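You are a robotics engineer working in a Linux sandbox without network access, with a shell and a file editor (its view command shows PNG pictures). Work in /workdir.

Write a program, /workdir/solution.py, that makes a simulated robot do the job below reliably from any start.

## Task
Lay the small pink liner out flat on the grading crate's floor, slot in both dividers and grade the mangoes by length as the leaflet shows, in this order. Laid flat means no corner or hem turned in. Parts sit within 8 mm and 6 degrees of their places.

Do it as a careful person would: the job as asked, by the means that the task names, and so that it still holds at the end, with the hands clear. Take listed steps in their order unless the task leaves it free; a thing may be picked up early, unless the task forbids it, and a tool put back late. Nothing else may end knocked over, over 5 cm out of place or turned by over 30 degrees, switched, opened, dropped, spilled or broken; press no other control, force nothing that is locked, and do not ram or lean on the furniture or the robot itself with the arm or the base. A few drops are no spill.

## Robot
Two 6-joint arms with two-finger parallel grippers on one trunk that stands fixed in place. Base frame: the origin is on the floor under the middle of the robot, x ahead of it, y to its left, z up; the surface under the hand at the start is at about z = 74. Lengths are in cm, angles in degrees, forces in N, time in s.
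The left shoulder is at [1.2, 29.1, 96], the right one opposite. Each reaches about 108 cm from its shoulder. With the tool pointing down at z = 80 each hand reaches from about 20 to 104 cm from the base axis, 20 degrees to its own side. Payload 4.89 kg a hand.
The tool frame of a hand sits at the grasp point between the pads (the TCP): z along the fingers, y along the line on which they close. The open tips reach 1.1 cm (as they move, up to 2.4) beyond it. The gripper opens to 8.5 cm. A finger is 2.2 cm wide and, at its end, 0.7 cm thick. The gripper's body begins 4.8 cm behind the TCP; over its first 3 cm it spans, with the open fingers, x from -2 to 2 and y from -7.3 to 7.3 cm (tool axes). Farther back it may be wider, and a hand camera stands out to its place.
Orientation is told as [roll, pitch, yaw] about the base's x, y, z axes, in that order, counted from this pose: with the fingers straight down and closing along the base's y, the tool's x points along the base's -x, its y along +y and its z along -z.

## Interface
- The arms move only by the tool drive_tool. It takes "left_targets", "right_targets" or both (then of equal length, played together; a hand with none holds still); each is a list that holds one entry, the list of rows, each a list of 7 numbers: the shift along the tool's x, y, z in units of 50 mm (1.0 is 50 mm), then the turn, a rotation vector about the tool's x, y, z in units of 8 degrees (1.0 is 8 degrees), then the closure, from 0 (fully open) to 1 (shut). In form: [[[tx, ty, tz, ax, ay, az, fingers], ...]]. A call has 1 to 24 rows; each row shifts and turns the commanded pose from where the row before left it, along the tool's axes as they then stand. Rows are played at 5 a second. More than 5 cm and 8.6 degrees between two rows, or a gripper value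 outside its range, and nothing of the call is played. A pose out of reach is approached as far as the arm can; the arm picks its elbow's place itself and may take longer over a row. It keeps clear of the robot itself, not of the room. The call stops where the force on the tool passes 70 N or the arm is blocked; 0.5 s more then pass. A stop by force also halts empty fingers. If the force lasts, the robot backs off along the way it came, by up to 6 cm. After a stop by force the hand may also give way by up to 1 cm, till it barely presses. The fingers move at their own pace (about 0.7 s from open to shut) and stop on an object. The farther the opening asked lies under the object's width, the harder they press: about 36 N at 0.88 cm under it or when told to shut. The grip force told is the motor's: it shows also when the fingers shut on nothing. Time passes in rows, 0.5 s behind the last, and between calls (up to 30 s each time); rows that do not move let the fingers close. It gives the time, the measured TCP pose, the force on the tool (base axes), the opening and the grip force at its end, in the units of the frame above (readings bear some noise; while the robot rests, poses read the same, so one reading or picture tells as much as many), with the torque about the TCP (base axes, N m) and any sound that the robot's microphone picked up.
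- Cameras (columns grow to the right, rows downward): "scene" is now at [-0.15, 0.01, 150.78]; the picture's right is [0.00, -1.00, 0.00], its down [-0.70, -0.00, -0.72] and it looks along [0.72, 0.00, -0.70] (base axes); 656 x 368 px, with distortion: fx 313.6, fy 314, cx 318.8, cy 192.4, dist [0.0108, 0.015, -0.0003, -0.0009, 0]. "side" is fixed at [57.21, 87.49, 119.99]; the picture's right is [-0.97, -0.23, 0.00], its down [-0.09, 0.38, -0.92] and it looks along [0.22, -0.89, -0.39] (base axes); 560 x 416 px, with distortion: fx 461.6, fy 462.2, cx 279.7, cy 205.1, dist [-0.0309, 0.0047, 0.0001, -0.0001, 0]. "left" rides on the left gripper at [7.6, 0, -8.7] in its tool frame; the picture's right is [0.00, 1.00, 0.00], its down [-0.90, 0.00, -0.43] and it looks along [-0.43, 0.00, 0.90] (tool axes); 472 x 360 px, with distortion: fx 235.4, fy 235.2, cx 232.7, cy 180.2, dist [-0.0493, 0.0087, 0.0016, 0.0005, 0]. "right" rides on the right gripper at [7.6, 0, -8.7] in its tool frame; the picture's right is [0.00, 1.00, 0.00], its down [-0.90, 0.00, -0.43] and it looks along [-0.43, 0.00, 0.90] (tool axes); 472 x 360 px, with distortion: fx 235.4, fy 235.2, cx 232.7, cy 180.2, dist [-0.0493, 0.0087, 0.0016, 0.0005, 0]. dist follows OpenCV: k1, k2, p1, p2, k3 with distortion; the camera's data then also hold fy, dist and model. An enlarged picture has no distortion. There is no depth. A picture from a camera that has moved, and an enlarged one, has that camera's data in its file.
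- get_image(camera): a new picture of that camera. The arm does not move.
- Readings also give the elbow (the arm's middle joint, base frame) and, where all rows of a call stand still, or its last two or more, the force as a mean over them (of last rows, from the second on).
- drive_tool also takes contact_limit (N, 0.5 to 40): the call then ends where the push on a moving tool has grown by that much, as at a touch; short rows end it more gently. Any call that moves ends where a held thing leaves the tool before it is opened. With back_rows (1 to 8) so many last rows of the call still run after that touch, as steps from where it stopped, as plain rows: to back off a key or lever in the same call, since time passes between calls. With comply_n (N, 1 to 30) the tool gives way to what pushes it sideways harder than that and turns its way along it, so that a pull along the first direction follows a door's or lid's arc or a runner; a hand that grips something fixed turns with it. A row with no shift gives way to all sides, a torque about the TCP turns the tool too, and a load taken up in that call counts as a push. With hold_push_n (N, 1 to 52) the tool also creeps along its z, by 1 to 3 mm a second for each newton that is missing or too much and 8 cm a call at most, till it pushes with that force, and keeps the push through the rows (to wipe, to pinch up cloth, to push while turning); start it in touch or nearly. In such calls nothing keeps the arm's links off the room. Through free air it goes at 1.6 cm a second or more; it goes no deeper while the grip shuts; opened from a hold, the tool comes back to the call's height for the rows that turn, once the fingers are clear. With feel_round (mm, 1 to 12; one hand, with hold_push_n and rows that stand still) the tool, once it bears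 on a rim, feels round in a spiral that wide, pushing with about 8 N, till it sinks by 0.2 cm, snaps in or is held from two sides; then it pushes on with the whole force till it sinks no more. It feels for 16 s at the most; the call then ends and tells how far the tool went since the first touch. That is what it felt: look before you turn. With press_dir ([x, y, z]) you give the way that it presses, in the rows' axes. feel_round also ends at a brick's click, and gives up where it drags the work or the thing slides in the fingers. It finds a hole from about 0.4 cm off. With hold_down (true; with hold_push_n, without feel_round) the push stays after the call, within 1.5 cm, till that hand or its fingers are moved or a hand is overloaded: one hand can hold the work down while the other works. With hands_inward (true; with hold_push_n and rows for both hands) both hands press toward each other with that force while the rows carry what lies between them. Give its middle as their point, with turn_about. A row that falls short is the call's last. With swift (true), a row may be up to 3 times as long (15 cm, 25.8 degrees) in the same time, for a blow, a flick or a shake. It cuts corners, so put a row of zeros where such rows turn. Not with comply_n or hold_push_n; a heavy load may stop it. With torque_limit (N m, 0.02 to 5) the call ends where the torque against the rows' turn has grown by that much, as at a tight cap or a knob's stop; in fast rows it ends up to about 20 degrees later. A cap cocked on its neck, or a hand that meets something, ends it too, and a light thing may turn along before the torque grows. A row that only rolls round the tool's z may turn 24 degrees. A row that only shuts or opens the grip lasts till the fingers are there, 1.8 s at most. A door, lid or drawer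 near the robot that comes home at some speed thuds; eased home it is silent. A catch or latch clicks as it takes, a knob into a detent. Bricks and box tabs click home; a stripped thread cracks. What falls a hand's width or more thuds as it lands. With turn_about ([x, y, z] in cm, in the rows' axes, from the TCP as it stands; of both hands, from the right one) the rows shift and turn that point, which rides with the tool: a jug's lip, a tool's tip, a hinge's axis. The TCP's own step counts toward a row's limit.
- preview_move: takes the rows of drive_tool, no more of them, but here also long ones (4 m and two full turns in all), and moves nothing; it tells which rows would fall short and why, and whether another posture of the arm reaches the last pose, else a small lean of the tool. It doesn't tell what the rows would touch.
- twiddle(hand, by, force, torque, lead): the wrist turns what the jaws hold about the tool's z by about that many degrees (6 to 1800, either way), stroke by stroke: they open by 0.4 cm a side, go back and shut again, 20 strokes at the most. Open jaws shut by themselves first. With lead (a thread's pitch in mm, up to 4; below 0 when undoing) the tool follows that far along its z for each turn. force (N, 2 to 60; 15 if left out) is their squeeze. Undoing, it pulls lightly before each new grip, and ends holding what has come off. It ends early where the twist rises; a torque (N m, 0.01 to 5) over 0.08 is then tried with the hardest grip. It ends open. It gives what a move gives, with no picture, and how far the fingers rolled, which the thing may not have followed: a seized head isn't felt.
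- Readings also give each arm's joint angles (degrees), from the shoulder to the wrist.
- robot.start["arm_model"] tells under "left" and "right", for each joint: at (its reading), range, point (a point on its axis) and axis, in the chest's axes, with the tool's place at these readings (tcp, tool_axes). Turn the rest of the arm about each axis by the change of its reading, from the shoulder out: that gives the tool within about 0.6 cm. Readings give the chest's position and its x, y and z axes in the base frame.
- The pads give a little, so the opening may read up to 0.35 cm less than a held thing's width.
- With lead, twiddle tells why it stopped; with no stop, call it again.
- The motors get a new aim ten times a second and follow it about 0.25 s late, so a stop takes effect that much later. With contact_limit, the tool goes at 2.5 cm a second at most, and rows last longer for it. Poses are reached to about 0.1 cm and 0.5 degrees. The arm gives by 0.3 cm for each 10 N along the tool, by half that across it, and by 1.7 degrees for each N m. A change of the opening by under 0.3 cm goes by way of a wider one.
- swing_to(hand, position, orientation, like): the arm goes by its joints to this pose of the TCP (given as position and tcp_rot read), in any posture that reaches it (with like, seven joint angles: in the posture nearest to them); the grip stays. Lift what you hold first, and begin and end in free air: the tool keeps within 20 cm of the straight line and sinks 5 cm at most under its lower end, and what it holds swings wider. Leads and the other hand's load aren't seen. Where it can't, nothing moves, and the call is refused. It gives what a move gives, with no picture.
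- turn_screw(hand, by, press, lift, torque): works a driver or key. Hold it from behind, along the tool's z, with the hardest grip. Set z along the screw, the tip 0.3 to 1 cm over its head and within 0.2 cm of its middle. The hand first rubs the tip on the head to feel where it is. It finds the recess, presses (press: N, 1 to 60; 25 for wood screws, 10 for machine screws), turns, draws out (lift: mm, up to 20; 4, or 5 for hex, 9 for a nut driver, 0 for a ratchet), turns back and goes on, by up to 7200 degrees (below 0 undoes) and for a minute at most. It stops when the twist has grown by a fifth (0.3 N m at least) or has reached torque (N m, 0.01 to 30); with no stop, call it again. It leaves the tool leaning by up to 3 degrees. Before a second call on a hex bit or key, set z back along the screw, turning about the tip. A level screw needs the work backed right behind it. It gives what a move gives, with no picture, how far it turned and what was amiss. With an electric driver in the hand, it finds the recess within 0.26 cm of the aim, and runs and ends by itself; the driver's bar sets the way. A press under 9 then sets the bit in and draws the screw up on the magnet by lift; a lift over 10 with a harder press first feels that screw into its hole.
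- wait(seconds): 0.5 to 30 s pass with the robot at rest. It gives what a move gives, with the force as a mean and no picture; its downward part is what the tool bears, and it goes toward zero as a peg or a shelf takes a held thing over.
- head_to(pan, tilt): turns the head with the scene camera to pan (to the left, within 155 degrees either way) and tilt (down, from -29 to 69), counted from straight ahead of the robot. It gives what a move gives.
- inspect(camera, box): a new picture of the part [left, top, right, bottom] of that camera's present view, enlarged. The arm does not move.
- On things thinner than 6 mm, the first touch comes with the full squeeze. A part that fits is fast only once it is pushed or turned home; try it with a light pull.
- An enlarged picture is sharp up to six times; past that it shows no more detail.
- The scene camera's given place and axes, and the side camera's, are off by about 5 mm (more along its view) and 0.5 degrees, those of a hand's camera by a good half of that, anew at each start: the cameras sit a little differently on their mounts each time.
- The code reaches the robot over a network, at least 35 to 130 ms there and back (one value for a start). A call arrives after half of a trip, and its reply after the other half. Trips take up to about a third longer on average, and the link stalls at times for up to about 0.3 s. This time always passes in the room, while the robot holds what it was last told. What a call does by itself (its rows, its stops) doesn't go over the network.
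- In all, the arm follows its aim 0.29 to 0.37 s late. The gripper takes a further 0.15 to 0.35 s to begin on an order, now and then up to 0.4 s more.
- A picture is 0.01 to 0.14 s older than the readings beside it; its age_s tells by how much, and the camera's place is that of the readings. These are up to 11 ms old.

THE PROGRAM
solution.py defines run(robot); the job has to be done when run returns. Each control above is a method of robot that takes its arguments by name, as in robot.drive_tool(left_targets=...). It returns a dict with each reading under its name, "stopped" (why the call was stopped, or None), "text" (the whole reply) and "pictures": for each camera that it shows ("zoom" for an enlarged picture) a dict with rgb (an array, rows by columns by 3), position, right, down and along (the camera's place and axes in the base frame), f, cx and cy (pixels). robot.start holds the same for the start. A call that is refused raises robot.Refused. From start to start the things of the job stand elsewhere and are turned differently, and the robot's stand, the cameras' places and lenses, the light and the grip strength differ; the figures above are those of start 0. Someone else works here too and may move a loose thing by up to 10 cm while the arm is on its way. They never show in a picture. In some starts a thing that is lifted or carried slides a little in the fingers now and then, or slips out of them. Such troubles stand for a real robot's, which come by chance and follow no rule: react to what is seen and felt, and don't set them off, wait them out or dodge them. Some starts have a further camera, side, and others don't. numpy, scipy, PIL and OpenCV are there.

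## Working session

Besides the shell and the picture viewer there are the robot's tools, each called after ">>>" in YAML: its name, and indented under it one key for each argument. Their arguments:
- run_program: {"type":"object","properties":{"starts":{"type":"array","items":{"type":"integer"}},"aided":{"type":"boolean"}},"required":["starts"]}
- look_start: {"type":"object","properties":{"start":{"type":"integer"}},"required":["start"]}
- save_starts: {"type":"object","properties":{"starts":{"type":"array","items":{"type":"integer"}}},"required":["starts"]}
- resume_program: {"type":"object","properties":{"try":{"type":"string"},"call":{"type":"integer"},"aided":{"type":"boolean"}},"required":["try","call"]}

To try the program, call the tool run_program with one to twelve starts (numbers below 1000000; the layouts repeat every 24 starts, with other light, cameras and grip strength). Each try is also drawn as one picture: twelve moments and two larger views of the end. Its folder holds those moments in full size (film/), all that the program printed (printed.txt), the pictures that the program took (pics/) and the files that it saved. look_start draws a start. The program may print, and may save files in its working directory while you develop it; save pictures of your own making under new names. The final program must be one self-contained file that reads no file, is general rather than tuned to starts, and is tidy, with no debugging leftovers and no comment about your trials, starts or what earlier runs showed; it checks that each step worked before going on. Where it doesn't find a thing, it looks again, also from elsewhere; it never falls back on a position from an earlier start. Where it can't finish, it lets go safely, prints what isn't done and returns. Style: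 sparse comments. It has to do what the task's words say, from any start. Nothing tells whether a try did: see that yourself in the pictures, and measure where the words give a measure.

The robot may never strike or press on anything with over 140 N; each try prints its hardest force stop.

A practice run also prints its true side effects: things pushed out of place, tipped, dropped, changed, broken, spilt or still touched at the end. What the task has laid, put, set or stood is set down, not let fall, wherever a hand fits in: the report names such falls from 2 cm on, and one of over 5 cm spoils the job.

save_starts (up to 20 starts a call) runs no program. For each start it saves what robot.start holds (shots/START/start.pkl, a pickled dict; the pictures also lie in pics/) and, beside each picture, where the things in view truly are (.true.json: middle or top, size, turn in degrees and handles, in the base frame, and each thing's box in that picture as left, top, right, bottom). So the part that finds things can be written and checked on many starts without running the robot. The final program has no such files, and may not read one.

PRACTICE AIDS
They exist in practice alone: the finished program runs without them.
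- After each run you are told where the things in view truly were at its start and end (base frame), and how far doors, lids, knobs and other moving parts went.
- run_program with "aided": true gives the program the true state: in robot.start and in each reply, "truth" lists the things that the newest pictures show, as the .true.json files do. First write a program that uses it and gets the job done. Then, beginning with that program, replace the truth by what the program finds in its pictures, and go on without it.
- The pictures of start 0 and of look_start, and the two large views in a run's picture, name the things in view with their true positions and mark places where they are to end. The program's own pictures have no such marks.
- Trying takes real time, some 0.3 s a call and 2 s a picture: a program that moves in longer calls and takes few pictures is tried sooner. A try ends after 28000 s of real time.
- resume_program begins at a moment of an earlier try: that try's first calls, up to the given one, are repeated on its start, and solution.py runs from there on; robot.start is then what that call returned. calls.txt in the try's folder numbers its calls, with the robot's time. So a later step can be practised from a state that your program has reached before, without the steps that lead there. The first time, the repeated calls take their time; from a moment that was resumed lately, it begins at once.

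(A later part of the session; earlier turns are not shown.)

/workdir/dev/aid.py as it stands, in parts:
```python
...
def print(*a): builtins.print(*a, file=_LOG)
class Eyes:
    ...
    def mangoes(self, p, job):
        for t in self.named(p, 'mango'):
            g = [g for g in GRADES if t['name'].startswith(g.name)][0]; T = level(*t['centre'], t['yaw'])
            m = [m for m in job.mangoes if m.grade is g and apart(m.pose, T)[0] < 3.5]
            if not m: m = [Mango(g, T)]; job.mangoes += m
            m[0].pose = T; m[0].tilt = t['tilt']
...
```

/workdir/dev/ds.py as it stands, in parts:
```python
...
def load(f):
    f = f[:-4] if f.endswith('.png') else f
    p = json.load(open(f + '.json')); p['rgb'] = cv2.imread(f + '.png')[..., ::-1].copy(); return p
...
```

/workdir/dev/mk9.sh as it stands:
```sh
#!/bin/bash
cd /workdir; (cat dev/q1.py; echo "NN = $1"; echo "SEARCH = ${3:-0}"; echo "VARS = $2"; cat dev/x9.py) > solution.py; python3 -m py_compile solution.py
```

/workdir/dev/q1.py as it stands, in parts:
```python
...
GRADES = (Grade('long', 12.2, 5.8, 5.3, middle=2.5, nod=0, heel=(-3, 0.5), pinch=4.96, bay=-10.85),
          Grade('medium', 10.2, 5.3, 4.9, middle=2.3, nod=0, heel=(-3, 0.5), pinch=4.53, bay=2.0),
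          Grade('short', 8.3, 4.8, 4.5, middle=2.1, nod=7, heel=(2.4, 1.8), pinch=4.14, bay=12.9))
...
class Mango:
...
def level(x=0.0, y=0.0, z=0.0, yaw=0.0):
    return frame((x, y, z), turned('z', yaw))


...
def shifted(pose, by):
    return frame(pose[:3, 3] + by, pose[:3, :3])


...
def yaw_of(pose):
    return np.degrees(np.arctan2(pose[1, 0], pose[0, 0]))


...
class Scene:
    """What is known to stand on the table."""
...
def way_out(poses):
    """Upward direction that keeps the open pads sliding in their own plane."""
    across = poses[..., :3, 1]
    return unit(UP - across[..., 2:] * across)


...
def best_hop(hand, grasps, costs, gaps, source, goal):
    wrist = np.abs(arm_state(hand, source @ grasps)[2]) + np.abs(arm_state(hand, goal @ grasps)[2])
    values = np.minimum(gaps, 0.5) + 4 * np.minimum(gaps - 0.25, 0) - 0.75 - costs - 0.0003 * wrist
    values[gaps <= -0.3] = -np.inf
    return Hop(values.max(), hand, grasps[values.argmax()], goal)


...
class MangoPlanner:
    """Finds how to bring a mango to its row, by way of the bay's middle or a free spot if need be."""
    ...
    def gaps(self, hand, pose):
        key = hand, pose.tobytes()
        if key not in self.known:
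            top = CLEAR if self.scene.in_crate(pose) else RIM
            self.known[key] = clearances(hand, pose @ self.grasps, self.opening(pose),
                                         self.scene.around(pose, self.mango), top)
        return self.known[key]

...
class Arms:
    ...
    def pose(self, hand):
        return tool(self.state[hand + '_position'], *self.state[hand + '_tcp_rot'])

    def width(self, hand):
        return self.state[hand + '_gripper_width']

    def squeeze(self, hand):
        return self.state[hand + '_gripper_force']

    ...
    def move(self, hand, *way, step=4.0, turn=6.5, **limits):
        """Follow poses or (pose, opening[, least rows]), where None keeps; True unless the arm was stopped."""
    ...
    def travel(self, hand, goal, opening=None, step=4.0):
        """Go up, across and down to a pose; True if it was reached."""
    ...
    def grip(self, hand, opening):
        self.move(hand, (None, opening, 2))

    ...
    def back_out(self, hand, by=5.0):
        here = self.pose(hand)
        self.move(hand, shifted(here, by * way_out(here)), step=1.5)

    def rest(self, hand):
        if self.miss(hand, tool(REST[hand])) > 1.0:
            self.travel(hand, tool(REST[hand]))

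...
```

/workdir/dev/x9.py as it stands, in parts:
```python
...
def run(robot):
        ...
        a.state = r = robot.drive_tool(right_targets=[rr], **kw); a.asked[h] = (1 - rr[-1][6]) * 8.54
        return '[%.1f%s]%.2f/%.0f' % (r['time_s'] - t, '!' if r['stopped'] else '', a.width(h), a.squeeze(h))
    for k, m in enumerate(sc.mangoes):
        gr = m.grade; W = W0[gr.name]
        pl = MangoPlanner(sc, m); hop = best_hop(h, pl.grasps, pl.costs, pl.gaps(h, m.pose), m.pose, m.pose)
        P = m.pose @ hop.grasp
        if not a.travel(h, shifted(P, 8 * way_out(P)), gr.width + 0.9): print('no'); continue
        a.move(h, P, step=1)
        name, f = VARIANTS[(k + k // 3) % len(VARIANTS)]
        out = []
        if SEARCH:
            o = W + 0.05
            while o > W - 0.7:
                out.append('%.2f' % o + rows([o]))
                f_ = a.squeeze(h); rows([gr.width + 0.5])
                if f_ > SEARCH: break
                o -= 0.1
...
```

```bash
cd /workdir; for n in 059 060 062 063 064 068; do echo "== $n"; sed -n '/^def run/,$p' runs/${n}_start204/solution.py | tail -22 | cut -c1-200 | head -0; cut -c1-330 runs/${n}_start204/printed.txt | head -14; done; sed -n '/^def run/,$p' runs/060_start204/solution.py | tail -18 | cut -c1-220
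```

```text
== 059
Traceback (most recent call last):
  File "solution.py", line 530, in run
    call('still', [(4.6, 0, 0)], 2)
    ~~~~^^^^^^^^^^^^^^^^^^^^^^^^^^^
  File "solution.py", line 528, in call
    s += ' [%.2f]%.2f/%.0f' % (r['time_s'] - t, r['right_gripper_width'], r['right_gripper_force'])
                               ~^^^^^^^^^^
KeyError: 'time_s'
== 060
['stopped', 'text', 'taken', 'truth', 'pictures'] taken ['position', 'right', 'down', 'along', 'f', 'cx', 'cy', 'fy', 'dist', 'model', 'age_s', 'rgb']
still [1.40]4.63/0 [2.50]4.63/0 [3.50]4.63/0
open [1.40]8.50/0 [2.40]8.50/0 [3.50]8.50/0
shift [1.40]4.63/0 [2.50]4.63/0 [3.50]4.63/0
open [1.50]8.50/0
swift [1.40]4.65/0 [2.50]4.65/0 [3.50]4.65/0
open [1.50]8.53/0
left [1.50]4.65/0 [2.60]4.65/0 [3.60]4.65/0
open [1.40]8.52/0
limit [1.40]4.60/0 [2.50]4.60/0 [3.50]4.60/0
open [1.40]8.53/0
shut [1.40]0.01/30 [2.50]0.01/29 [3.50]0.01/29
nochange [0.80]0.01/29
open [1.50]8.48/0
== 062
4.70 [1.60]4.85/13 [3.40]4.86/9
5.90 [1.40]5.91/0 [2.50]5.91/0
4.70 [1.40]4.83/12 [3.30]4.87/10
5.90 [1.40]5.92/0 [2.50]5.92/0
4.70 [1.40]4.54/29 [3.20]4.71/0
5.90 [1.40]5.93/0 [2.50]5.93/0
4.70 [1.40]4.71/0 [3.20]4.71/0
5.90 [1.50]5.93/0 [2.70]5.93/0
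4.70 [1.40]4.72/0 [3.20]4.72/0
5.90 [1.40]5.94/0 [2.50]5.94/0
4.70 [1.40]4.72/0 [3.20]4.72/0
5.90 [1.40]5.93/0 [2.40]5.93/0
4.70 [1.40]4.70/0 [3.20]4.70/0
5.90 [1.40]5.92/0 [2.50]5.92/0
== 063
long light 5.73[1.1]5.76/1 5.63[2.0!]5.64/0 5.53[1.4]5.45/3 || [1.1]5.54/1 [1.1]5.46/3 [1.3]5.56/2 [1.1]5.43/4 [1.5]5.44/4 [1.3]5.55/2 [1.2]5.60/1>5.60/0
long touch+.35 5.73[1.3]5.73/0 5.63[1.2]5.64/1 5.53[1.2]5.50/5 || [1.5]5.48/4[1.2]5.33/10 [1.2]5.56/2[2.2]4.75/0>5.16/0
long touch+.45m 5.73[1.3]5.78/0 5.63[1.2]5.70/0 5.53[1.1]5.48/3 || [2.1!]5.56/0[2.1!]5.06/0>5.06/0
medium touch+.35 5.30[1.1]5.30/0 5.20[1.2]4.65/14 || [1.6]5.17/0[1.7]4.89/0>4.89/0
medium touch+.45m 5.30[1.3]5.29/0 5.20[1.2]5.21/1 5.10[1.4]5.05/4 || [1.5]5.04/3[1.8]4.86/10 [1.2]5.11/1[1.8]4.85/0>4.68/0
medium light 5.30[1.2]5.27/0 5.20[1.7]5.18/0 5.10[1.2]5.04/4 || [1.2]5.04/4 [1.4]5.02/4 [1.2]5.04/4 [1.2]5.03/4 [1.2]5.05/4 [1.2]5.05/4 [1.4]5.06/4 [2.3!]5.11/0>5.11/0
short touch+.45m 4.91[1.1]4.93/1 4.81[2.2!]4.85/0 4.71[1.0]4.73/0 4.61[2.1!]4.63/0 4.51[1.2]4.52/0 4.41[2.2!]4.44/0 4.31[1.2]4.39/1 4.21[1.2]4.22/2 || [1.5]4.20/5[1.0]3.95/19>4.01/13 [1.2]4.20/3[1.6]3.98/13 [1.2]4.15/3[1.6]3.96/19 [1.6]4.20/2[1.7]3.97/14 [1.3]4.15/3[1.6]4.00/14 [1.2]4.15/3[1.6]4.01/13 [1.2]4.19/3[1.6]4.00/13 [1.
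short light 4.91[1.3]4.92/1 4.81[1.9!]4.87/0 4.71[1.8]4.78/1 4.61[2.1!]4.62/0 4.51[1.2]4.55/1 4.41[1.4]4.47/2 4.31[1.5]4.42/4 || [2.1!]4.32/0 [1.2]4.31/0>4.31/0
short touch+.35 4.91[1.3]4.92/0 4.81[2.2!]4.86/0 4.71[1.3]4.76/1 4.61[2.4!]4.83/0 4.51[1.5]4.44/4 || [1.0]4.44/4[1.3]4.38/10 [1.3]4.59/2[1.9]4.41/7 [1.2]4.50/2[1.9]4.41/7 [1.4]4.48/4[1.2]4.34/9 [1.2]4.53/2[1.8]4.38/7 [2.2!]4.54/0[1.3]4.00/27>4.37/0
== 064
long r.32 [3.2!]5.12/3 [1.4]5.13/4 [1.8]5.08/4 [2.9!]5.07/2>5.13/1
long r.1m [3.6]5.18/10 [2.9]5.20/10 [4.2]5.12/8 [3.8]5.22/6>5.36/1
long r.4 [2.4]5.03/8 [1.8]5.15/4 [1.6]5.15/4 [2.0]5.12/6 [2.2]5.09/5 [1.8]5.19/5 [1.6]5.16/4 [1.8]5.13/4 [1.6]5.15/4 [2.0]5.08/6 [1.6]5.05/6 [2.0]5.10/6 [1.6]5.10/6 [1.6]5.08/7
medium r.1m [3.8]4.83/10 [4.1]4.81/10 [3.7]4.81/9 [2.9]4.85/7 [3.2]4.80/10 [3.0]4.80/10 [3.2]4.82/9 [3.0]4.79/9 [3.9]4.80/8 [2.9]4.76/10 [3.2]4.81/10 [3.6]4.83/8 [3.5!]4.57/3>4.63/1
medium r.4 [2.4!]4.73/6>4.19/19 [1.4]4.60/0>4.60/0
medium r.32 [2.9!]4.64/0>4.64/0
short r.4 [2.8]4.47/10 [2.5!]4.28/2 [1.6]4.22/1 [2.8!]4.24/1>4.24/1
short r.32 [2.5]4.52/11 [2.9!]5.60/0>4.18/2 [1.9]4.22/1>4.22/1
short r.1m [3.6]4.47/14 [3.8]4.49/14 [3.8]4.54/14 [3.0]4.51/14 [3.5]4.49/14 [3.0]4.51/13 [3.5]4.55/14 [3.9]4.53/14 [3.5]4.51/12 [3.5]4.54/14 [3.9]4.50/13 [3.9]4.50/13 [2.9]4.51/13 [2.9]4.51/14
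== 068
start [79.87, -4.03, 87.54] [-1.3, 0.1, -4.5] stopped in row 19 (left hand): the force on the tool changed by as much as was asked; the commanded pose now lies on the row's line, as far along as the tool got [([79.3, -7.8, 74.8], -90.0)]
rock [79.77, -4.11, 88.79] [-0.1, 1.2, -0.4] None [([78.8, -8.0, 74.8], -89.0)]
rock [79.83, -3.99, 89.46] [0.7, 0.2, -0.4] None [([79.4, -7.9, 74.8], -90.0)]
rock [79.97, -4.17, 90.58] [0.9, 0.0, -1.1] None [([79.3, -8.0, 74.8], -90.0)]
rock [79.84, -3.96, 91.36] [-0.4, -0.5, -0.9] None [([79.3, -7.9, 74.8], -90.0)]
up [79.94, -4.03, 94.55] [-0.2, 0.4, -0.3] None [([79.3, -7.9, 74.8], -90.0)]
    call('open', [(8.5, -1, 0)], 2)
    call('shift', [(4.6, -1, 0)], 2)
    call('open', [(8.5, 1, 0)], 0)
    call('swift', [(4.6, -1, 0)], 2, swift=True)
    call('open', [(8.5, 1, 0)], 0)
    call('left', [(4.6, 0, 0)], 2, left=[[0, 0, -0.2, 0, 0, 0, 0]])
    call('open', [(8.5, 1, 0)], 0)
    call('limit', [(4.6, -0.4, 0)], 2, contact_limit=5)
    call('open', [(8.5, 1, 0)], 0)
    call('shut', [(0, -1, 0)], 2)
    call('nochange', [(0, -1, 0)], 0)
    call('open', [(8.5, 1, 0)], 0)
    call('small', [(8.0, 1, 0)], 2)
    call('small', [(7.9, -1, 0)], 2)
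    call('small', [(7.8, 0, 0)], 2)
    call('ramp', [(7.8 - 0.1 * k, 0, 0) for k in range(1, 11)], 2)
    call('ramp', [(6.8 - 0.1 * k, 0.3 * (-1) ** k, 0) for k in range(1, 11)], 2)
    call('ramp', [(5.8 - 0.35 * k, 0, 0) for k in range(1, 6)], 2)
```

```bash
cd /workdir; python3 - <<'E'
import pickle,re,glob,numpy as np
L=pickle.load(open('runs/069_start142/log.pkl','rb'))
for t in L[-1]['truth']:
    if 'medium' in t['name']: print(t)
for f in sorted(glob.glob('runs/069_*/log.txt')):
    T=[0]+[float(l.split()[1]) for l in open(f.replace('log.txt','calls.txt')) if l[0].isdigit()]
    o=[]
    for l in open(f):
        m=re.search(r"c(\d+) p\d+ grip_softly \((\w+), 'w (\S+) of (\S+)', (\S+)\)",l)
        if m: c=int(m.group(1)); o.append('%s%.1fs/%.2f/%.0f'%({'4.96':'L','4.53':'M','4.14':'S'}[m.group(4)],T[c]-T[c-1],float(m.group(3))-float(m.group(4)),float(m.group(5))))
    print(f[14:17],*o)
E
for s in 124 136 140 142 205 211; do echo $s; cut -c1-120 runs/067_start$s/printed.txt; done | head -70
```

```text
{'name': 'medium netted mango', 'centre': [79.0, -9.9, 77.1], 'size': [10.2, 5.3, 4.9], 'yaw': -89.0, 'tilt': 17, 'foot_top_z': [73.9, 80.4]}
{'name': 'medium netted mango', 'centre': [71.6, -9.8, 77.1], 'size': [10.2, 5.3, 4.9], 'yaw': -90.0, 'tilt': 6, 'foot_top_z': [74.0, 80.2]}
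{'name': 'medium netted mango', 'centre': [86.4, -10.1, 77.1], 'size': [10.2, 5.3, 4.9], 'yaw': -89.0, 'tilt': 5, 'foot_top_z': [74.2, 80.0]}
136 L3.8s/0.24/12 L4.0s/0.27/12 L3.2s/0.37/16 L3.1s/0.23/14 M3.8s/0.31/16 M3.1s/0.18/13 M3.1s/0.21/14 M3.1s/0.32/15 S3.8s/0.19/11 S3.8s/0.23/9 S3.8s/0.27/13 S3.2s/0.26/13
142 L3.2s/0.28/15 L3.8s/0.26/13 L3.9s/0.26/15 L3.1s/0.32/16 M3.1s/0.36/17 M3.8s/0.23/9 M3.7s/0.17/10 M3.7s/0.19/8 M3.7s/0.24/9 S3.7s/0.27/13 S3.8s/0.17/11 S3.9s/0.21/8 S3.1s/0.26/13
204 L3.0s/0.19/13 L3.6s/0.20/8 L3.0s/0.31/17 L3.1s/0.30/19 M3.0s/0.25/13 M3.6s/0.26/14 M3.7s/0.26/13 M3.0s/0.32/16 S3.0s/0.27/14 S3.0s/0.20/11 S3.6s/0.27/13
211 L3.7s/0.28/13 L3.7s/0.20/13 L3.7s/0.22/12 L3.7s/0.25/14 L3.1s/0.29/18 M3.7s/0.27/12 M3.8s/0.24/14 M3.1s/0.30/17 M3.1s/0.23/16 S2.1s/-0.12/15 S3.1s/0.08/6 S3.1s/0.04/4 S3.7s/0.18/8 S4.1s/0.27/12 S3.1s/0.24/15 L3.1s/0.23/13
213 L3.2s/0.50/10 L3.9s/0.47/12 L3.2s/0.51/11 L3.1s/0.46/11 M3.1s/0.54/11 M3.1s/0.42/10 M3.2s/0.52/12 M3.1s/0.50/12 M3.1s/0.42/11 S3.1s/0.34/8 S3.2s/0.26/6 S3.2s/0.46/11
215 L3.8s/0.25/14 L3.1s/0.28/16 L3.7s/0.18/12 L3.2s/0.27/14 L3.7s/0.29/13 L3.7s/0.30/13 M3.7s/0.24/9 M3.1s/0.32/18 M3.1s/0.36/17 M3.7s/0.24/12 M3.1s/0.22/13 S3.7s/0.24/12 S3.2s/0.23/10 S3.7s/0.26/11
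218
219 L3.8s/0.21/12 L3.9s/0.28/13 L3.2s/0.34/17 L3.2s/0.24/14 L3.8s/0.24/13 L3.2s/0.33/16 L3.2s/0.25/14 L3.2s/0.21/12 L3.2s/0.23/13 M3.2s/0.29/15 M3.9s/0.20/10 M3.3s/0.21/13 M4.0s/0.30/14 M3.2s/0.27/13 S3.2s/0.27/15 S3.2s/0.24/9 S3.2s/0.34/16
220 L3.1s/0.26/16 L3.8s/0.27/11 L3.1s/0.16/13 L3.1s/0.29/16 L3.9s/0.27/12 M3.8s/0.28/12 M3.7s/0.33/12 M3.7s/0.27/14 M3.7s/0.16/9 M3.7s/0.19/9 S3.7s/0.17/11 S3.1s/0.22/12 S3.9s/0.22/8 S3.7s/0.35/16 S3.1s/0.30/15 L3.1s/0.29/15
221 L3.1s/0.35/13 L3.1s/0.40/15 L3.2s/0.36/14 L3.1s/0.45/14 L3.1s/0.37/14 L3.1s/0.38/15 M3.1s/0.39/16 M3.1s/0.33/12 M3.2s/0.35/14 M3.1s/0.42/15 M3.1s/0.34/10 S3.2s/0.28/11 S3.2s/0.27/7 S3.2s/0.46/15 S3.1s/0.40/14 S3.2s/0.42/15
222 L3.1s/0.39/12 L3.0s/0.48/15 L3.1s/0.46/13 M3.1s/0.44/15 M3.1s/0.48/12 M3.1s/0.38/11 M3.1s/0.37/12 S3.1s/0.32/10 S3.1s/0.26/8 S3.1s/0.39/12 S3.2s/0.48/13
223 L3.1s/0.45/13 L3.1s/0.34/12 L3.1s/0.42/12 L3.1s/0.35/14 L3.1s/0.40/11 M3.1s/0.52/14 M3.1s/0.40/13 M3.1s/0.37/12 M3.1s/0.40/11 S3.1s/0.32/12 S3.1s/0.30/8 S3.1s/0.43/13
124
SHUT 17.7 17.8
long m.1 d0.64 [3.0]5.38/11 [3.1]5.38/12 [3.1]5.40/12
long m.1 d0.73 [3.1]5.30/11 [3.1]5.31/11 [3.1]5.31/11
long m.1 d0.82 [3.5]5.27/13 [3.5]5.26/13 [3.5]5.28/12
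medium m.1 d0.73 [3.1]4.87/11 [3.1]4.87/12 [3.1]4.88/11
medium m.1 d0.82 [3.5]4.83/12 [3.5]4.81/11 [3.5]4.84/12
medium m.1 d0.64 [3.0]4.91/9 [3.7]4.93/9 [3.6]4.94/10
short m.1 d0.82 [3.5]4.62/12 [3.5]4.63/12 [4.1]4.62/13
short m.1 d0.64 [3.0]4.58/12 [3.1]4.62/11 [3.6]4.62/9
short m.1 d0.73 [3.1]4.62/11 [3.1]4.58/11 [3.1]4.59/12
136
SHUT 31.9 33.9
long m.1 d0.64 [3.1]5.28/13 [3.1]5.30/13 [3.1]5.29/13
long m.1 d0.73 [3.1]5.23/12 [3.1]5.15/11 [3.1]5.20/11
long m.1 d0.82 [3.5]5.10/13 [3.5]5.11/13 [3.6]5.07/12
medium m.1 d0.73 [3.1]4.85/14 [3.2]4.81/16 [3.1]4.78/14
medium m.1 d0.82 [3.5]4.69/12 [3.5]4.63/13 [4.2]4.64/8
medium m.1 d0.64 [3.8]4.88/12 [3.1]4.85/14 [3.1]4.85/14
short m.1 d0.82 [4.2]4.32/14 [3.5]4.31/13 [3.5]4.32/14
short m.1 d0.64 [3.7]4.42/12 [3.1]4.46/11 [3.7]4.51/10
short m.1 d0.73 [3.1]4.44/16 [3.1]4.40/13 [3.1]4.45/13
140
SHUT 22.8 22.9
long m.1 d0.64 [3.2]5.38/9 [3.1]5.37/9 [3.1]5.34/9
long m.1 d0.73 [3.1]5.31/12 [3.3]5.31/12 [3.2]5.27/11
long m.1 d0.82 [3.5]5.28/13 [3.5]5.29/15 [3.5]5.32/13
medium m.1 d0.73 [3.2]4.98/12 [3.2]4.94/13 [3.2]4.97/11
medium m.1 d0.82 [3.6]4.89/12 [3.5]4.87/11 [3.5]4.88/12
medium m.1 d0.64 [3.2]4.90/9 [3.2]4.93/8 [3.1]4.94/8
short m.1 d0.82 [3.6]4.50/14 [3.6]4.52/12 [3.6]4.48/12
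short m.1 d0.64 [3.1]4.62/11 [3.1]4.60/11 [3.1]4.64/10
short m.1 d0.73 [3.1]4.57/12 [3.2]4.63/12 [3.1]4.52/12
142
SHUT 31.2 28.1
long m.1 d0.64 [3.7]5.27/14 [3.8]5.32/13 [3.8]5.32/13
long m.1 d0.73 [3.1]5.18/14 [3.7]5.15/10 [3.8]5.18/10
long m.1 d0.82 [4.2]5.11/14 [4.2]5.05/15 [4.1]5.09/13
medium m.1 d0.73 [3.7]4.75/13 [3.7]4.76/12 [3.1]4.76/12
medium m.1 d0.82 [3.6]4.75/16 [3.5]4.73/17 [3.5]4.71/16
medium m.1 d0.64 [3.8]4.80/9 [3.1]4.80/9 [3.2]4.86/10
short m.1 d0.82 [3.5]4.32/14 [3.6]4.36/11 [4.2]4.31/14
short m.1 d0.64 [3.7]4.54/16 [3.1]4.51/16 [3.1]4.52/15
short m.1 d0.73 [3.7]4.39/13 [3.8]4.42/13 [3.1]4.41/12
205
SHUT 15.8 17.2
long m.1 d0.64 [3.1]5.41/6 [3.1]5.41/6 [3.1]5.42/7
long m.1 d0.73 [3.1]5.34/10 [3.1]5.34/9 [3.1]5.33/9
long m.1 d0.82 [3.4]5.32/10 [3.5]5.32/11 [3.4]5.30/11
medium m.1 d0.73 [3.1]5.01/9 [3.0]5.01/10 [3.1]4.98/8
medium m.1 d0.82 [3.5]4.94/11 [3.5]4.92/11 [3.5]4.95/12
medium m.1 d0.64 [3.0]4.93/7 [3.1]4.94/8 [3.0]4.92/8
short m.1 d0.82 [3.5]4.55/10 [3.4]4.56/11 [3.5]4.57/10
short m.1 d0.64 [3.1]4.65/9 [3.1]4.65/9 [3.1]4.70/8
short m.1 d0.73 [3.0]4.62/10 [3.1]4.63/10 [3.0]4.63/10
211
SHUT 35.2 34.8
long m.1 d0.64 [3.8]5.26/13 [3.1]5.22/13 [3.1]5.25/14
long m.1 d0.73 [3.2]5.17/16 [3.1]5.20/13 [3.1]5.12/14
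long m.1 d0.82 [4.1]5.09/11 [4.5]5.09/10 [4.1]5.06/11
medium m.1 d0.73 [3.8]4.80/14 [3.1]4.79/14 [3.7]4.77/16
medium m.1 d0.82 [4.2]4.69/11 [3.5]4.64/13 [4.1]4.64/12
medium m.1 d0.64 [3.2]4.83/13 [4.0]4.84/13 [3.7]4.85/13
short m.1 d0.82 [3.5]4.33/17 [4.1]4.35/14 [3.5]4.34/14
short m.1 d0.64 [3.7]4.49/10 [4.0]4.44/12 [3.7]4.43/10
short m.1 d0.73 [3.8]4.32/13 [3.1]4.35/13 [3.1]4.38/14
```

```bash
cd /workdir; sed -i 's/VARIANTS\[(k + k \/\/ 3) % len(VARIANTS)\]/VARIANTS[k % len(VARIANTS)]/' dev/x9.py
cat > /tmp/vars.txt <<'E'
(lambda R: [('plain', lambda r, W: r(R(W))), ('trail4', lambda r, W: r(R(W) + [(W-.45, 0, 1.2*(-1)**i) for i in range(4)])), ('still4', lambda r, W: r(R(W) + [W-.45]*4)), ('swift', lambda r, W: r(R(W), swift=True)), ('comply', lambda r, W: r(R(W), comply_n=20)), ('limit', lambda r, W: r(R(W), contact_limit=10)), ('torque', lambda r, W: r(R(W), torque_limit=2)), ('lift', lambda r, W: r(R(W) + [(W-.45, 0, 1.2), (W-.45, 0, -1.2)] + [(W-.45, -0.5, 0)]*2 + [(W-.45, 0.5, 0)]*2)), ('back', lambda r, W: r(R(W) + [(W-.45, 0, 1.2), (W-.40, 0, -1.2)]))])(lambda W: [(W-.45+0.1*(9-i), 0, 1.2*(-1)**i) for i in range(10)])
E
dev/mk9.sh 4 "$(cat /tmp/vars.txt)"
```

```text
(no output)
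```

>>> run_program:
  starts: [211]
  aided: true

```text
start 211: the program ran to its end; ended at 244 s after 123 calls; force stops 0; side effects: grade long1 broken; grade medium1 broken; grade medium2 broken; grade short1 broken; grade short2 broken; picture: runs/070_start211/film.png
truly, at the start (base frame, cm): small pink liner middle [80.0, 30.5, 74.1], its own corners [[63.9, 19.5, 74.0], [96.9, 20.6, 74.0], [96.1, 41.5, 74.0], [63.2, 40.4, 74.0]], 100% lying open; grading crate's floor top [79.0, -13.0, 74.8], turned -90.0 degrees; crate divider middle [74.5, 17.0, 79.1], turned -3.0 degrees; crate divider middle [74.3, 13.4, 79.1], turned -3.0 degrees; long netted mango middle [69.7, -40.2, 76.5], turned 2.0 degrees; long netted mango middle [94.5, -49.4, 76.5], turned 176.0 degrees; long netted mango middle [80.1, -59.7, 76.5], turned 2.0 degrees; medium netted mango middle [84.4, -38.9, 76.3], turned -174.0 degrees; medium netted mango middle [69.1, -48.4, 76.3], turned -6.0 degrees; medium netted mango middle [97.1, -58.9, 76.3], turned 22.0 degrees; short netted mango middle [102.4, -39.4, 76.1], turned -5.0 degrees; short netted mango middle [81.1, -50.6, 76.1], turned 173.0 degrees; short netted mango middle [67.3, -59.5, 76.1], turned 178.0 degrees; divider holder middle [74.4, 15.2, 75.1], turned -3.0 degrees; grading crate middle [79.0, -13.0, 79.5], turned -90.0 degrees
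truly, at the end (base frame, cm): small pink liner middle [80.0, 30.5, 74.1], its own corners [[63.9, 19.5, 74.0], [96.9, 20.6, 74.0], [96.1, 41.5, 74.0], [63.2, 40.4, 74.0]], 100% lying open; grading crate's floor top [79.0, -13.0, 74.8], turned -90.0 degrees; crate divider middle [74.5, 17.0, 79.1], turned -3.0 degrees; crate divider middle [74.3, 13.4, 79.1], turned -3.0 degrees; long netted mango middle [69.6, -40.1, 76.5], turned 3.0 degrees; long netted mango middle [94.6, -49.1, 76.5], turned 175.0 degrees; long netted mango middle [80.2, -59.9, 76.5], turned 2.0 degrees; medium netted mango middle [84.6, -38.9, 76.3], turned -174.0 degrees; medium netted mango middle [69.0, -48.5, 76.3], turned -6.0 degrees; medium netted mango middle [97.1, -59.0, 76.3], turned 22.0 degrees; short netted mango middle [102.4, -39.6, 76.1], turned -6.0 degrees; short netted mango middle [81.0, -50.6, 76.1], turned 173.0 degrees; short netted mango middle [67.4, -59.4, 76.1], turned 178.0 degrees
SHUT 35.2 34.8
long plain [3.4]5.40/10 [3.3]5.43/8 [2.7]5.41/10 [3.4]5.41/9
long trail4 [3.4]5.35/9 [3.9!]5.21/1>5.21/0
long still4 [3.5]5.42/8 [3.5]5.34/9 [4.2]5.37/7 [4.1]5.37/8
medium swift [2.7]4.99/13 [3.3]4.99/12 [2.7]4.98/11 [3.3]5.01/12
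medium comply [3.4!]4.82/2 [3.7]4.87/4 [2.7]4.87/0 [2.7]4.87/0>4.87/0
medium limit [3.3]4.94/8 [3.4]4.98/7 [3.4]4.97/7 [3.6!]5.00/5
short torque [3.3]4.66/9 [2.8]4.62/11 [3.3]4.62/10 [2.6]4.58/10
short lift [3.6!]4.42/0>4.42/0
short back [3.7]4.67/6 [3.8]4.59/16>4.66/5 [3.8]4.51/15>4.47/0
```

```bash
cd /workdir; sed -i 's/VARIANTS\[k % len(VARIANTS)\]/VARIANTS[(k + k \/\/ 3) % len(VARIANTS)]/' dev/x9.py
cat > /tmp/vars.txt <<'E'
[('d%.2f last%.2f' % (d, s), lambda r, W, d=d, s=s: r([(W-d+s+0.1*(8-i), 0, 1.2*(-1)**i) for i in range(9)] + [(W-d, 0, -1.2)])) for d, s in ((0.66, 0.22), (0.62, 0.32), (0.5, 0.32))]
E
dev/mk9.sh 5 "$(cat /tmp/vars.txt)"; cut -c1-200 runs/065_start204/printed.txt
```

```text
long m0.10 [3.6]5.27/14 [3.7]5.29/14 [3.1]5.30/17 [3.6]5.33/13 [3.1]5.34/13 [3.1]5.27/15 [3.1]5.28/13 [3.6]5.31/12 [3.0]5.31/13 [3.1]5.34/13 [3.1]5.34/13 [3.0]5.30/14 [3.0]5.32/13 [3.0]5.26/17
long m0.07 [3.8]5.28/12 [3.8]5.13/5 [3.9]4.69/22>5.11/0
long m0.15 [2.9]5.21/10 [2.9]5.19/10 [2.2]4.62/21>5.09/0
medium m0.07 [3.8]4.82/12 [3.8]4.83/12 [3.8]4.85/10 [3.8]4.83/10 [4.4]4.88/9 [4.4]4.85/12 [4.5]4.90/9 [3.9]4.83/13 [3.8]4.84/11 [4.4]4.83/9 [3.9]4.82/10 [4.5]4.80/11 [4.5]4.81/10 [4.5]4.86/9
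medium m0.15 [2.8]4.86/12 [2.2]4.89/10 [2.8]4.83/12 [2.2]4.83/12 [2.8]4.85/9 [2.8]4.87/9 [3.0]4.80/11 [2.3]4.85/10 [2.3]4.85/10 [2.3]4.82/10 [2.9]4.86/9 [2.3]4.82/10 [2.9]4.79/11 [2.3]4.78/11
medium m0.10 [3.0]4.82/14 [3.0]4.87/13 [3.0]4.88/12 [3.8]4.84/13 [3.0]4.83/13 [3.0]4.87/12 [3.6]4.82/12 [3.7]4.83/12 [3.7]4.86/12 [3.0]4.84/11 [3.0]4.82/11 [3.0]4.85/13 [3.0]4.85/13 [3.6]4.83/11
short m0.15 [2.2]4.48/14 [2.9]4.48/12 [2.9]4.50/12 [2.2]4.43/11 [2.9]4.46/12 [2.8]4.45/11 [2.3]4.50/11 [2.3]4.48/12 [3.5]4.47/11 [2.3]4.43/9 [2.5]3.87/21>4.69/0
short m0.10 [3.6]4.52/12 [3.6]4.46/12 [3.6]4.51/11 [3.0]4.47/12 [3.0]4.43/12 [3.0]4.48/12 [3.6]4.48/12 [3.0]4.46/11 [3.0]4.47/12 [3.0]4.50/12 [3.0]4.48/12 [3.0]4.50/12 [3.0]4.48/12 [3.0]4.49/12
short m0.07 [4.6]4.51/13 [4.4]4.47/14 [3.8]4.51/13 [4.4]4.53/12 [3.8]4.53/13 [4.5]4.52/12 [4.4]4.48/14 [4.6]4.52/12 [4.4]4.52/12 [4.4]4.48/14 [3.8]4.52/13 [4.4]4.52/11 [4.4]4.53/12 [3.8]4.51/12
```

>>> run_program:
  starts: [211,142,204]
  aided: true

```text
start 211: the program ran to its end; ended at 218 s after 108 calls; force stops 0; side effects: grade long1 broken; grade long2 broken; grade medium0 broken; grade medium1 broken; grade short0 broken; grade short1 broken; picture: runs/071_start211/film.png
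truly, at the start (base frame, cm): small pink liner middle [80.0, 30.5, 74.1], its own corners [[63.9, 19.5, 74.0], [96.9, 20.6, 74.0], [96.1, 41.5, 74.0], [63.2, 40.4, 74.0]], 100% lying open; grading crate's floor top [79.0, -13.0, 74.8], turned -90.0 degrees; crate divider middle [74.5, 17.0, 79.1], turned -3.0 degrees; crate divider middle [74.3, 13.4, 79.1], turned -3.0 degrees; long netted mango middle [69.7, -40.2, 76.5], turned 2.0 degrees; long netted mango middle [94.5, -49.4, 76.5], turned 176.0 degrees; long netted mango middle [80.1, -59.7, 76.5], turned 2.0 degrees; medium netted mango middle [84.4, -38.9, 76.3], turned -174.0 degrees; medium netted mango middle [69.1, -48.4, 76.3], turned -6.0 degrees; medium netted mango middle [97.1, -58.9, 76.3], turned 22.0 degrees; short netted mango middle [102.4, -39.4, 76.1], turned -5.0 degrees; short netted mango middle [81.1, -50.6, 76.1], turned 173.0 degrees; short netted mango middle [67.3, -59.5, 76.1], turned 178.0 degrees; divider holder middle [74.4, 15.2, 75.1], turned -3.0 degrees; grading crate middle [79.0, -13.0, 79.5], turned -90.0 degrees
truly, at the end (base frame, cm): small pink liner middle [80.0, 30.5, 74.1], its own corners [[63.9, 19.5, 74.0], [96.9, 20.6, 74.0], [96.1, 41.5, 74.0], [63.2, 40.4, 74.0]], 100% lying open; grading crate's floor top [79.0, -13.0, 74.8], turned -90.0 degrees; crate divider middle [74.5, 17.0, 79.1], turned -3.0 degrees; crate divider middle [74.3, 13.4, 79.1], turned -3.0 degrees; long netted mango middle [69.7, -40.2, 76.5], turned 3.0 degrees; long netted mango middle [94.6, -49.5, 76.5], turned 176.0 degrees; long netted mango middle [80.1, -59.6, 76.5], turned 2.0 degrees; medium netted mango middle [84.6, -39.0, 76.3], turned -173.0 degrees; medium netted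 mango middle [69.0, -48.3, 76.3], turned -6.0 degrees; medium netted mango middle [97.0, -59.2, 76.3], turned 22.0 degrees; short netted mango middle [102.5, -39.3, 76.1], turned -5.0 degrees; short netted mango middle [81.3, -50.5, 76.1], turned 173.0 degrees; short netted mango middle [67.4, -59.5, 76.1], turned 178.0 degrees
SHUT 35.1 34.4
long d0.66 last0.22 [3.3]5.30/13 [2.6]5.26/14 [3.3]5.27/13 [3.5]5.22/14 [3.3]5.23/13
long d0.62 last0.32 [4.4]5.25/11 [4.0!]5.06/0>5.06/0
long d0.50 last0.32 [3.3]4.87/0>5.18/0
medium d0.62 last0.32 [2.7]4.88/15 [3.7]4.83/0>4.66/0
medium d0.50 last0.32 [2.7]4.35/24>4.78/0
medium d0.66 last0.22 [3.4]4.78/13 [3.3]4.79/13 [3.4]4.82/11 [3.3]4.82/13 [3.3]4.79/12
short d0.50 last0.32 [3.8!]4.64/0>4.43/2 [3.3]4.39/2 [3.6!]4.39/0>4.39/1
short d0.66 last0.22 [3.3]4.42/12 [3.3]4.40/10 [3.4]4.43/9 [3.6!]4.21/0>4.21/0
short d0.62 last0.32 [3.3]4.32/10 [3.7!]4.28/0>4.28/0

start 142: the program ran to its end; ended at 311 s after 156 calls; force stops 0; side effects: grade medium0 broken; grade medium1 broken; grade short2 broken; picture: runs/071_start142/film.png
truly, at the start (base frame, cm): small pink liner middle [80.0, 35.5, 74.1], its own corners [[63.9, 24.5, 74.0], [96.8, 25.7, 74.0], [96.1, 46.5, 74.0], [63.1, 45.4, 74.0]], 100% lying open; grading crate's floor top [79.0, -8.0, 74.8], turned -90.0 degrees; crate divider middle [79.4, 20.0, 79.1], turned -7.0 degrees; crate divider middle [78.9, 16.4, 79.1], turned -7.0 degrees; long netted mango middle [69.3, -33.8, 76.5], turned -4.0 degrees; long netted mango middle [93.8, -44.2, 76.5], turned 178.0 degrees; long netted mango middle [80.7, -53.6, 76.5], turned -5.0 degrees; medium netted mango middle [82.8, -33.5, 76.3], turned 177.0 degrees; medium netted mango middle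 [68.1, -43.3, 76.3], turned 1.0 degrees; medium netted mango middle [98.8, -53.7, 76.3], turned -23.0 degrees; short netted mango middle [98.2, -35.2, 76.1], turned 13.0 degrees; short netted mango middle [81.1, -44.2, 76.1], turned -177.0 degrees; short netted mango middle [67.9, -56.4, 76.1], turned -174.0 degrees; grading crate middle [79.0, -8.0, 79.5], turned -90.0 degrees; divider holder middle [79.1, 18.2, 75.1], turned -7.0 degrees
truly, at the end (base frame, cm): small pink liner middle [80.0, 35.5, 74.1], its own corners [[63.9, 24.5, 74.0], [96.8, 25.7, 74.0], [96.1, 46.5, 74.0], [63.1, 45.4, 74.0]], 100% lying open; grading crate's floor top [79.0, -8.0, 74.8], turned -90.0 degrees; crate divider middle [79.4, 20.0, 79.1], turned -7.0 degrees; crate divider middle [78.9, 16.4, 79.1], turned -7.0 degrees; long netted mango middle [69.2, -33.7, 76.5], turned -4.0 degrees; long netted mango middle [94.0, -44.0, 76.5], turned 178.0 degrees; long netted mango middle [80.5, -53.5, 76.5], turned -4.0 degrees; medium netted mango middle [82.8, -33.8, 76.2], turned 177.0 degrees; medium netted mango middle [67.9, -43.3, 76.3], turned 2.0 degrees; medium netted mango middle [98.7, -53.7, 76.3], turned -21.0 degrees; short netted mango middle [98.4, -35.4, 76.1], turned 12.0 degrees; short netted mango middle [81.1, -43.9, 76.1], turned -179.0 degrees; short netted mango middle [68.0, -56.3, 76.1], turned -174.0 degrees
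SHUT 31.1 30.9
long d0.66 last0.22 [2.8]5.30/16 [3.3]5.30/13 [2.7]5.28/14 [2.7]5.27/13 [3.4]5.30/13
long d0.62 last0.32 [3.5]5.28/10 [3.1]5.27/8 [3.3]5.33/9 [3.5]5.25/12 [3.3]5.30/6>5.23/10
long d0.50 last0.32 [3.4]5.31/10 [3.3]5.37/9 [3.6]5.35/12 [3.6]5.34/11 [3.3]5.38/9
medium d0.62 last0.32 [3.3]4.87/14 [3.3]4.89/12 [3.5]5.33/0>4.63/0
medium d0.50 last0.32 [3.3]4.92/8 [2.8]4.88/15 [3.4]4.39/15>4.73/1
medium d0.66 last0.22 [2.7]4.80/12 [3.4]4.84/9 [2.8]4.79/10 [3.3]4.83/9 [2.7]4.81/10
short d0.50 last0.32 [3.3]4.52/8 [3.3]4.57/8 [3.3]4.58/7 [3.5]4.55/7 [3.5]4.56/6
short d0.66 last0.22 [2.7]4.48/16 [3.4]4.51/12 [3.3]4.54/13 [3.3]4.47/12 [3.3]4.48/14
short d0.62 last0.32 [3.7]4.53/10 [3.3]4.43/8 [3.3]4.44/10 [3.5]4.43/11 [2.7]4.08/27>4.23/1

start 204: the program ran to its end; ended at 279 s after 148 calls; force stops 0; side effects: grade long1 broken; grade long2 broken; grade medium0 broken; grade medium1 broken; grade medium2 broken; grade short0 broken; picture: runs/071_start204/film.png
truly, at the start (base frame, cm): small pink liner middle [80.0, 35.5, 74.1], its own corners [[63.9, 24.5, 74.0], [96.8, 25.7, 74.0], [96.1, 46.5, 74.0], [63.1, 45.4, 74.0]], 100% lying open; grading crate's floor top [79.0, -8.0, 74.8], turned -90.0 degrees; crate divider middle [88.7, 21.0, 79.1], turned -12.0 degrees; crate divider middle [88.0, 17.5, 79.1], turned -12.0 degrees; long netted mango middle [70.7, -33.4, 76.5], turned 6.0 degrees; long netted mango middle [93.3, -44.1, 76.5], turned 177.0 degrees; long netted mango middle [80.7, -53.8, 76.5], turned -19.0 degrees; medium netted mango middle [84.3, -35.1, 76.3], turned -178.0 degrees; medium netted mango middle [68.2, -44.1, 76.3], turned 2.0 degrees; medium netted mango middle [98.0, -53.1, 76.3], turned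 12.0 degrees; short netted mango middle [97.0, -33.3, 76.1], turned 1.0 degrees; short netted mango middle [80.4, -43.9, 76.1], turned 174.0 degrees; short netted mango middle [68.1, -57.4, 76.1], turned -180.0 degrees; grading crate middle [79.0, -8.0, 79.5], turned -90.0 degrees
truly, at the end (base frame, cm): small pink liner middle [80.0, 35.5, 74.1], its own corners [[63.9, 24.5, 74.0], [96.8, 25.7, 74.0], [96.1, 46.5, 74.0], [63.1, 45.4, 74.0]], 100% lying open; grading crate's floor top [79.0, -8.0, 74.8], turned -90.0 degrees; crate divider middle [88.7, 21.0, 79.1], turned -12.0 degrees; crate divider middle [88.0, 17.5, 79.1], turned -12.0 degrees; long netted mango middle [70.6, -33.2, 76.5], turned 8.0 degrees; long netted mango middle [93.3, -44.0, 76.5], turned 177.0 degrees; long netted mango middle [80.8, -53.8, 76.5], turned -19.0 degrees; medium netted mango middle [84.4, -35.1, 76.3], turned -177.0 degrees; medium netted mango middle [68.2, -44.3, 76.3], turned 2.0 degrees; medium netted mango middle [97.8, -53.1, 76.3], turned 13.0 degrees; short netted mango middle [97.0, -33.6, 76.1], turned 0.0 degrees; short netted mango middle [80.3, -43.8, 76.1], turned 173.0 degrees; short netted mango middle [68.2, -57.2, 76.1], turned 180.0 degrees
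SHUT 31.4 31.4
long d0.66 last0.22 [3.5]5.29/13 [3.2]5.27/15 [3.5]5.19/13 [3.2]5.25/10 [3.3]5.19/10
long d0.62 last0.32 [3.2]5.25/11 [3.7!]5.09/1 [3.5!]5.09/0>5.09/0
long d0.50 last0.32 [3.2]5.26/2>5.35/4 [3.5!]5.21/0>5.21/0
medium d0.62 last0.32 [3.2]4.84/11 [3.2]4.82/9 [2.6]4.61/32>4.67/0
medium d0.50 last0.32 [3.2]4.89/10 [3.3]4.92/8 [3.2]4.86/8 [3.9!]4.97/0>4.81/6 [3.3]4.96/0>4.79/0
medium d0.66 last0.22 [3.6!]4.82/0>4.71/2 [2.7]4.61/5 [3.1!]4.71/4>4.63/8 [3.2]4.61/0>4.61/0
short d0.50 last0.32 [3.4]4.61/7>4.54/10 [3.3]4.57/8 [3.4]4.55/8 [2.6]4.57/6 [2.7]4.11/28>4.35/0
short d0.66 last0.22 [3.6]4.48/12 [3.2]4.49/11 [2.6]4.47/13 [3.2]4.47/12 [2.6]4.43/12
short d0.62 last0.32 [2.6]4.58/16 [3.4]4.52/14 [2.7]4.52/15 [3.6]4.21/7 [2.6]4.21/22>4.33/2
```

```bash
cd /workdir; cut -c1-260 runs/066_start204/printed.txt; for n in 055 056 057 058; do echo == $n; cut -c1-250 runs/${n}_start204/printed.txt | head -12; done
```

```text
long m.1 d0.95 [4.0]4.98/15 [3.5]5.05/16 [4.0]5.03/15 [3.5]5.06/17 [4.0]5.04/17 [3.5]5.04/17 [3.4]5.05/17 [4.1]5.03/16 [3.5]5.05/17 [4.1]5.06/16 [4.1]5.04/16 [4.0]5.02/18
long m.1 d0.75 [3.6]5.14/12 [3.7]5.15/11 [3.0]5.12/12 [3.0]5.12/11 [3.6]5.11/9 [3.0]5.14/10 [3.6]5.12/9 [3.1]5.14/10 [3.0]5.16/9 [3.1]5.13/10 [3.6]5.12/9 [3.6]5.09/8
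long m.1 d0.85 [4.1]5.04/13 [3.4]5.04/12 [3.4]5.05/13 [3.4]5.03/12 [3.4]5.03/11 [3.4]5.03/12 [4.0]5.03/10 [3.4]5.00/12>5.07/11 [4.0]5.04/11 [4.1]5.05/12 [3.5]5.02/11 [3.5]4.97/12
medium m.1 d0.75 [3.6]4.74/10 [3.7]4.74/9 [3.1]4.70/11 [3.1]4.69/10 [3.7]4.71/10 [3.7]4.70/8 [3.1]4.71/9 [3.7]4.74/9 [3.1]4.70/10 [3.0]4.71/9 [3.0]4.71/9 [3.0]4.72/9
medium m.1 d0.85 [4.1]4.70/12 [4.0]4.63/13 [4.1]4.64/12 [3.4]4.64/13 [4.0]4.64/12 [3.4]4.64/13 [4.0]4.65/11 [3.4]4.62/13 [4.0]4.65/13 [3.4]4.63/12 [3.4]4.64/14 [3.4]4.66/12
medium m.1 d0.95 [4.0]4.61/16 [3.4]4.61/17 [4.0]4.51/10 [4.0]4.54/11 [4.0]4.54/12 [4.2]4.51/10 [3.4]4.51/12 [4.0]4.53/11 [3.4]4.49/12 [3.5]4.54/12 [4.0]4.53/11 [3.5]4.50/13
short m.1 d0.85 [3.4]4.33/16 [3.4]4.28/16 [3.4]4.28/14 [3.4]4.29/13 [4.0]4.35/14 [4.0]4.30/12 [3.4]4.27/12 [3.4]4.32/12 [3.4]4.27/13 [3.4]4.26/14 [4.0]4.30/12 [3.4]4.27/13
short m.1 d0.95 [4.1]4.24/15 [3.4]4.21/16 [3.4]4.24/14 [3.4]4.23/16 [3.4]4.23/17 [3.4]4.21/16 [4.0]4.24/14 [3.4]4.19/16 [3.5]4.20/16 [4.2]4.24/16 [3.4]4.19/16 [3.4]4.24/14
short m.1 d0.75 [3.6]4.44/16 [3.1]4.43/15 [3.0]4.45/16 [3.6]4.46/15 [3.0]4.43/14 [3.0]4.44/16 [3.0]4.39/15 [3.0]4.39/16 [3.0]4.46/16>4.36/16 [3.0]4.44/16 [3.7]4.46/13 [3.6]4.44/13
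== 055
{'right_position': [79.25, -9.86, 88.08], 'right_tcp_rot': [-0.1, 0.0, -89.7], 'right_gripper_width': 5.8, 'right_gripper_force': 0.0, 'right_force': [0.5, 1.5, -0.3], 'stopped': None}
== 056
{'right_position': [78.19, -9.72, 78.42], 'right_tcp_rot': [12.1, -5.7, -90.8], 'right_gripper_width': 5.8, 'right_gripper_force': 0.0, 'right_force': [0.4, 1.4, -0.2], 'stopped': None}
== 057
start 285.9 [68.16, -44.0, 77.02] 6.24 0.0 None
pinch 288.4 [68.17, -44.01, 76.97] 4.67 0.0 stopped in row 2 (right hand): the held thing left the tool; the commanded pose is now the measured one

right_joint angles: [-14.3, 35.6, 0.0, 102.9, 138.5, 90.1, -16.4]
right_elbow: [30.05, -47.13, 130.63]
right joints allow a turn about the tool's z of: [190.0, -150.0]
chest position: [0.0, 0.01, 96.01]
chest axes: [[1.0, 0.0, 0.0], [0.0, 1.0, 0.0], [0.0, 0.0, 1.0]]
head pan, tilt: [-0.1, 44.9]
stopped in row 2 (right hand): the held thing left the tool; the commanded pose is now the measured one
wait 289.4 [68.17, -44.02, 76.97] 4.62 0.2 None
wait 290.5 [68.17, -44.02, 76.97] 4.62 0.4 None
== 058
long d.64 [1.3]5.05/0>5.05/0
long d.75 [2.4!]5.01/0>5.01/0
long d.55 [2.0]5.33/10 [2.0]5.31/10 [2.0]5.31/11 [2.0]5.32/10 [2.2]5.30/10 [2.0]5.32/10 [2.2]5.34/10 [2.3]5.28/10
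medium d.64 [2.0]4.90/10 [2.7!]4.70/0>4.70/0
medium d.75 [2.2]4.77/12 [2.2]4.73/10 [2.2]4.74/10 [2.2]4.73/10 [2.2]4.70/11 [2.0]4.71/10 [2.0]4.76/10 [2.0]4.72/10
medium d.55 [2.2]4.86/10 [2.2]4.91/9 [2.2]4.87/10 [2.2!]4.85/0>4.72/0
short d.64 [2.2]4.47/11 [2.0]4.49/11 [2.0]4.49/10 [2.1]4.44/11 [2.2]4.47/10 [2.3]4.46/10 [2.6!]4.24/1>4.24/1
short d.75 [2.4]4.30/10 [2.0]4.31/11 [1.7]4.33/8 [2.2]4.31/10 [2.1]4.31/10 [2.2]4.37/9 [2.2]4.36/9 [2.2]4.34/10
short d.55 [2.4]4.56/13 [2.2]4.59/13 [2.0]4.54/14 [2.1]4.53/13 [2.2]4.62/13 [2.5]4.58/13 [2.2]4.61/13 [2.1]4.56/13
```

```bash
cd /workdir; cat > dev/x12.py <<'E'

def run(robot):
    a = Arms(robot); h = 'right'
    truth = robot.get_image(camera='scene')['truth']
    T = sorted([t for t in truth if 'mango' in t['name']], key=lambda t: t['name'])
    C = [t for t in truth if 'floor' in t['name']][0]
    sc = Scene(level(*C['top'][:2], 0, C['yaw']))
    sc.mangoes = [Mango([g_ for g_ in GRADES if t['name'].startswith(g_.name)][0], level(*t['centre'], t['yaw'])) for t in T]
    a.rest('left')
    V = [dict(by=-6, lead=-1, force=8), dict(by=6, lead=-1, force=8), dict(by=-6, force=8), dict(by=-6, lead=-4, force=5), dict(by=-6, lead=-0.2, force=10), dict(by=-6, lead=-1, force=3)]
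    for k, m in enumerate(sc.mangoes[:6]):
        gr = m.grade
        pl = MangoPlanner(sc, m); hop = best_hop(h, pl.grasps, pl.costs, pl.gaps(h, m.pose), m.pose, m.pose)
        P = m.pose @ hop.grasp
        if not a.travel(h, shifted(P, 8 * way_out(P)), gr.width + 0.9): print('no'); continue
        a.move(h, P, step=1)
        t = a.state['time_s']
        try:
            a.state = r = robot.twiddle(hand=h, **V[k])
        except robot.Refused as e:
            print('refused', V[k], e); a.back_out(h); continue
        D = np.linalg.inv(P) @ a.pose(h)
        print(gr.name, V[k], '%.1f s' % (r['time_s'] - t), a.width(h), a.squeeze(h), D[:3, 3].round(2), round(yaw_of(D), 1), r['stopped'], '|', ' '.join(l for l in r['text'].split('\n') if ':' not in l[:28])[:300])
        a.state = robot.wait(seconds=1); print('   ', a.width(h), a.squeeze(h))
        a.asked[h] = a.width(h) - 0.15 if a.squeeze(h) > 1 else a.width(h)
        a.move(h, P, step=1); print('   ', a.width(h), a.squeeze(h))
        a.grip(h, gr.width + 0.9)
        a.back_out(h)
E
cat dev/q1.py dev/x12.py > solution.py
```

```text
(no output)
```

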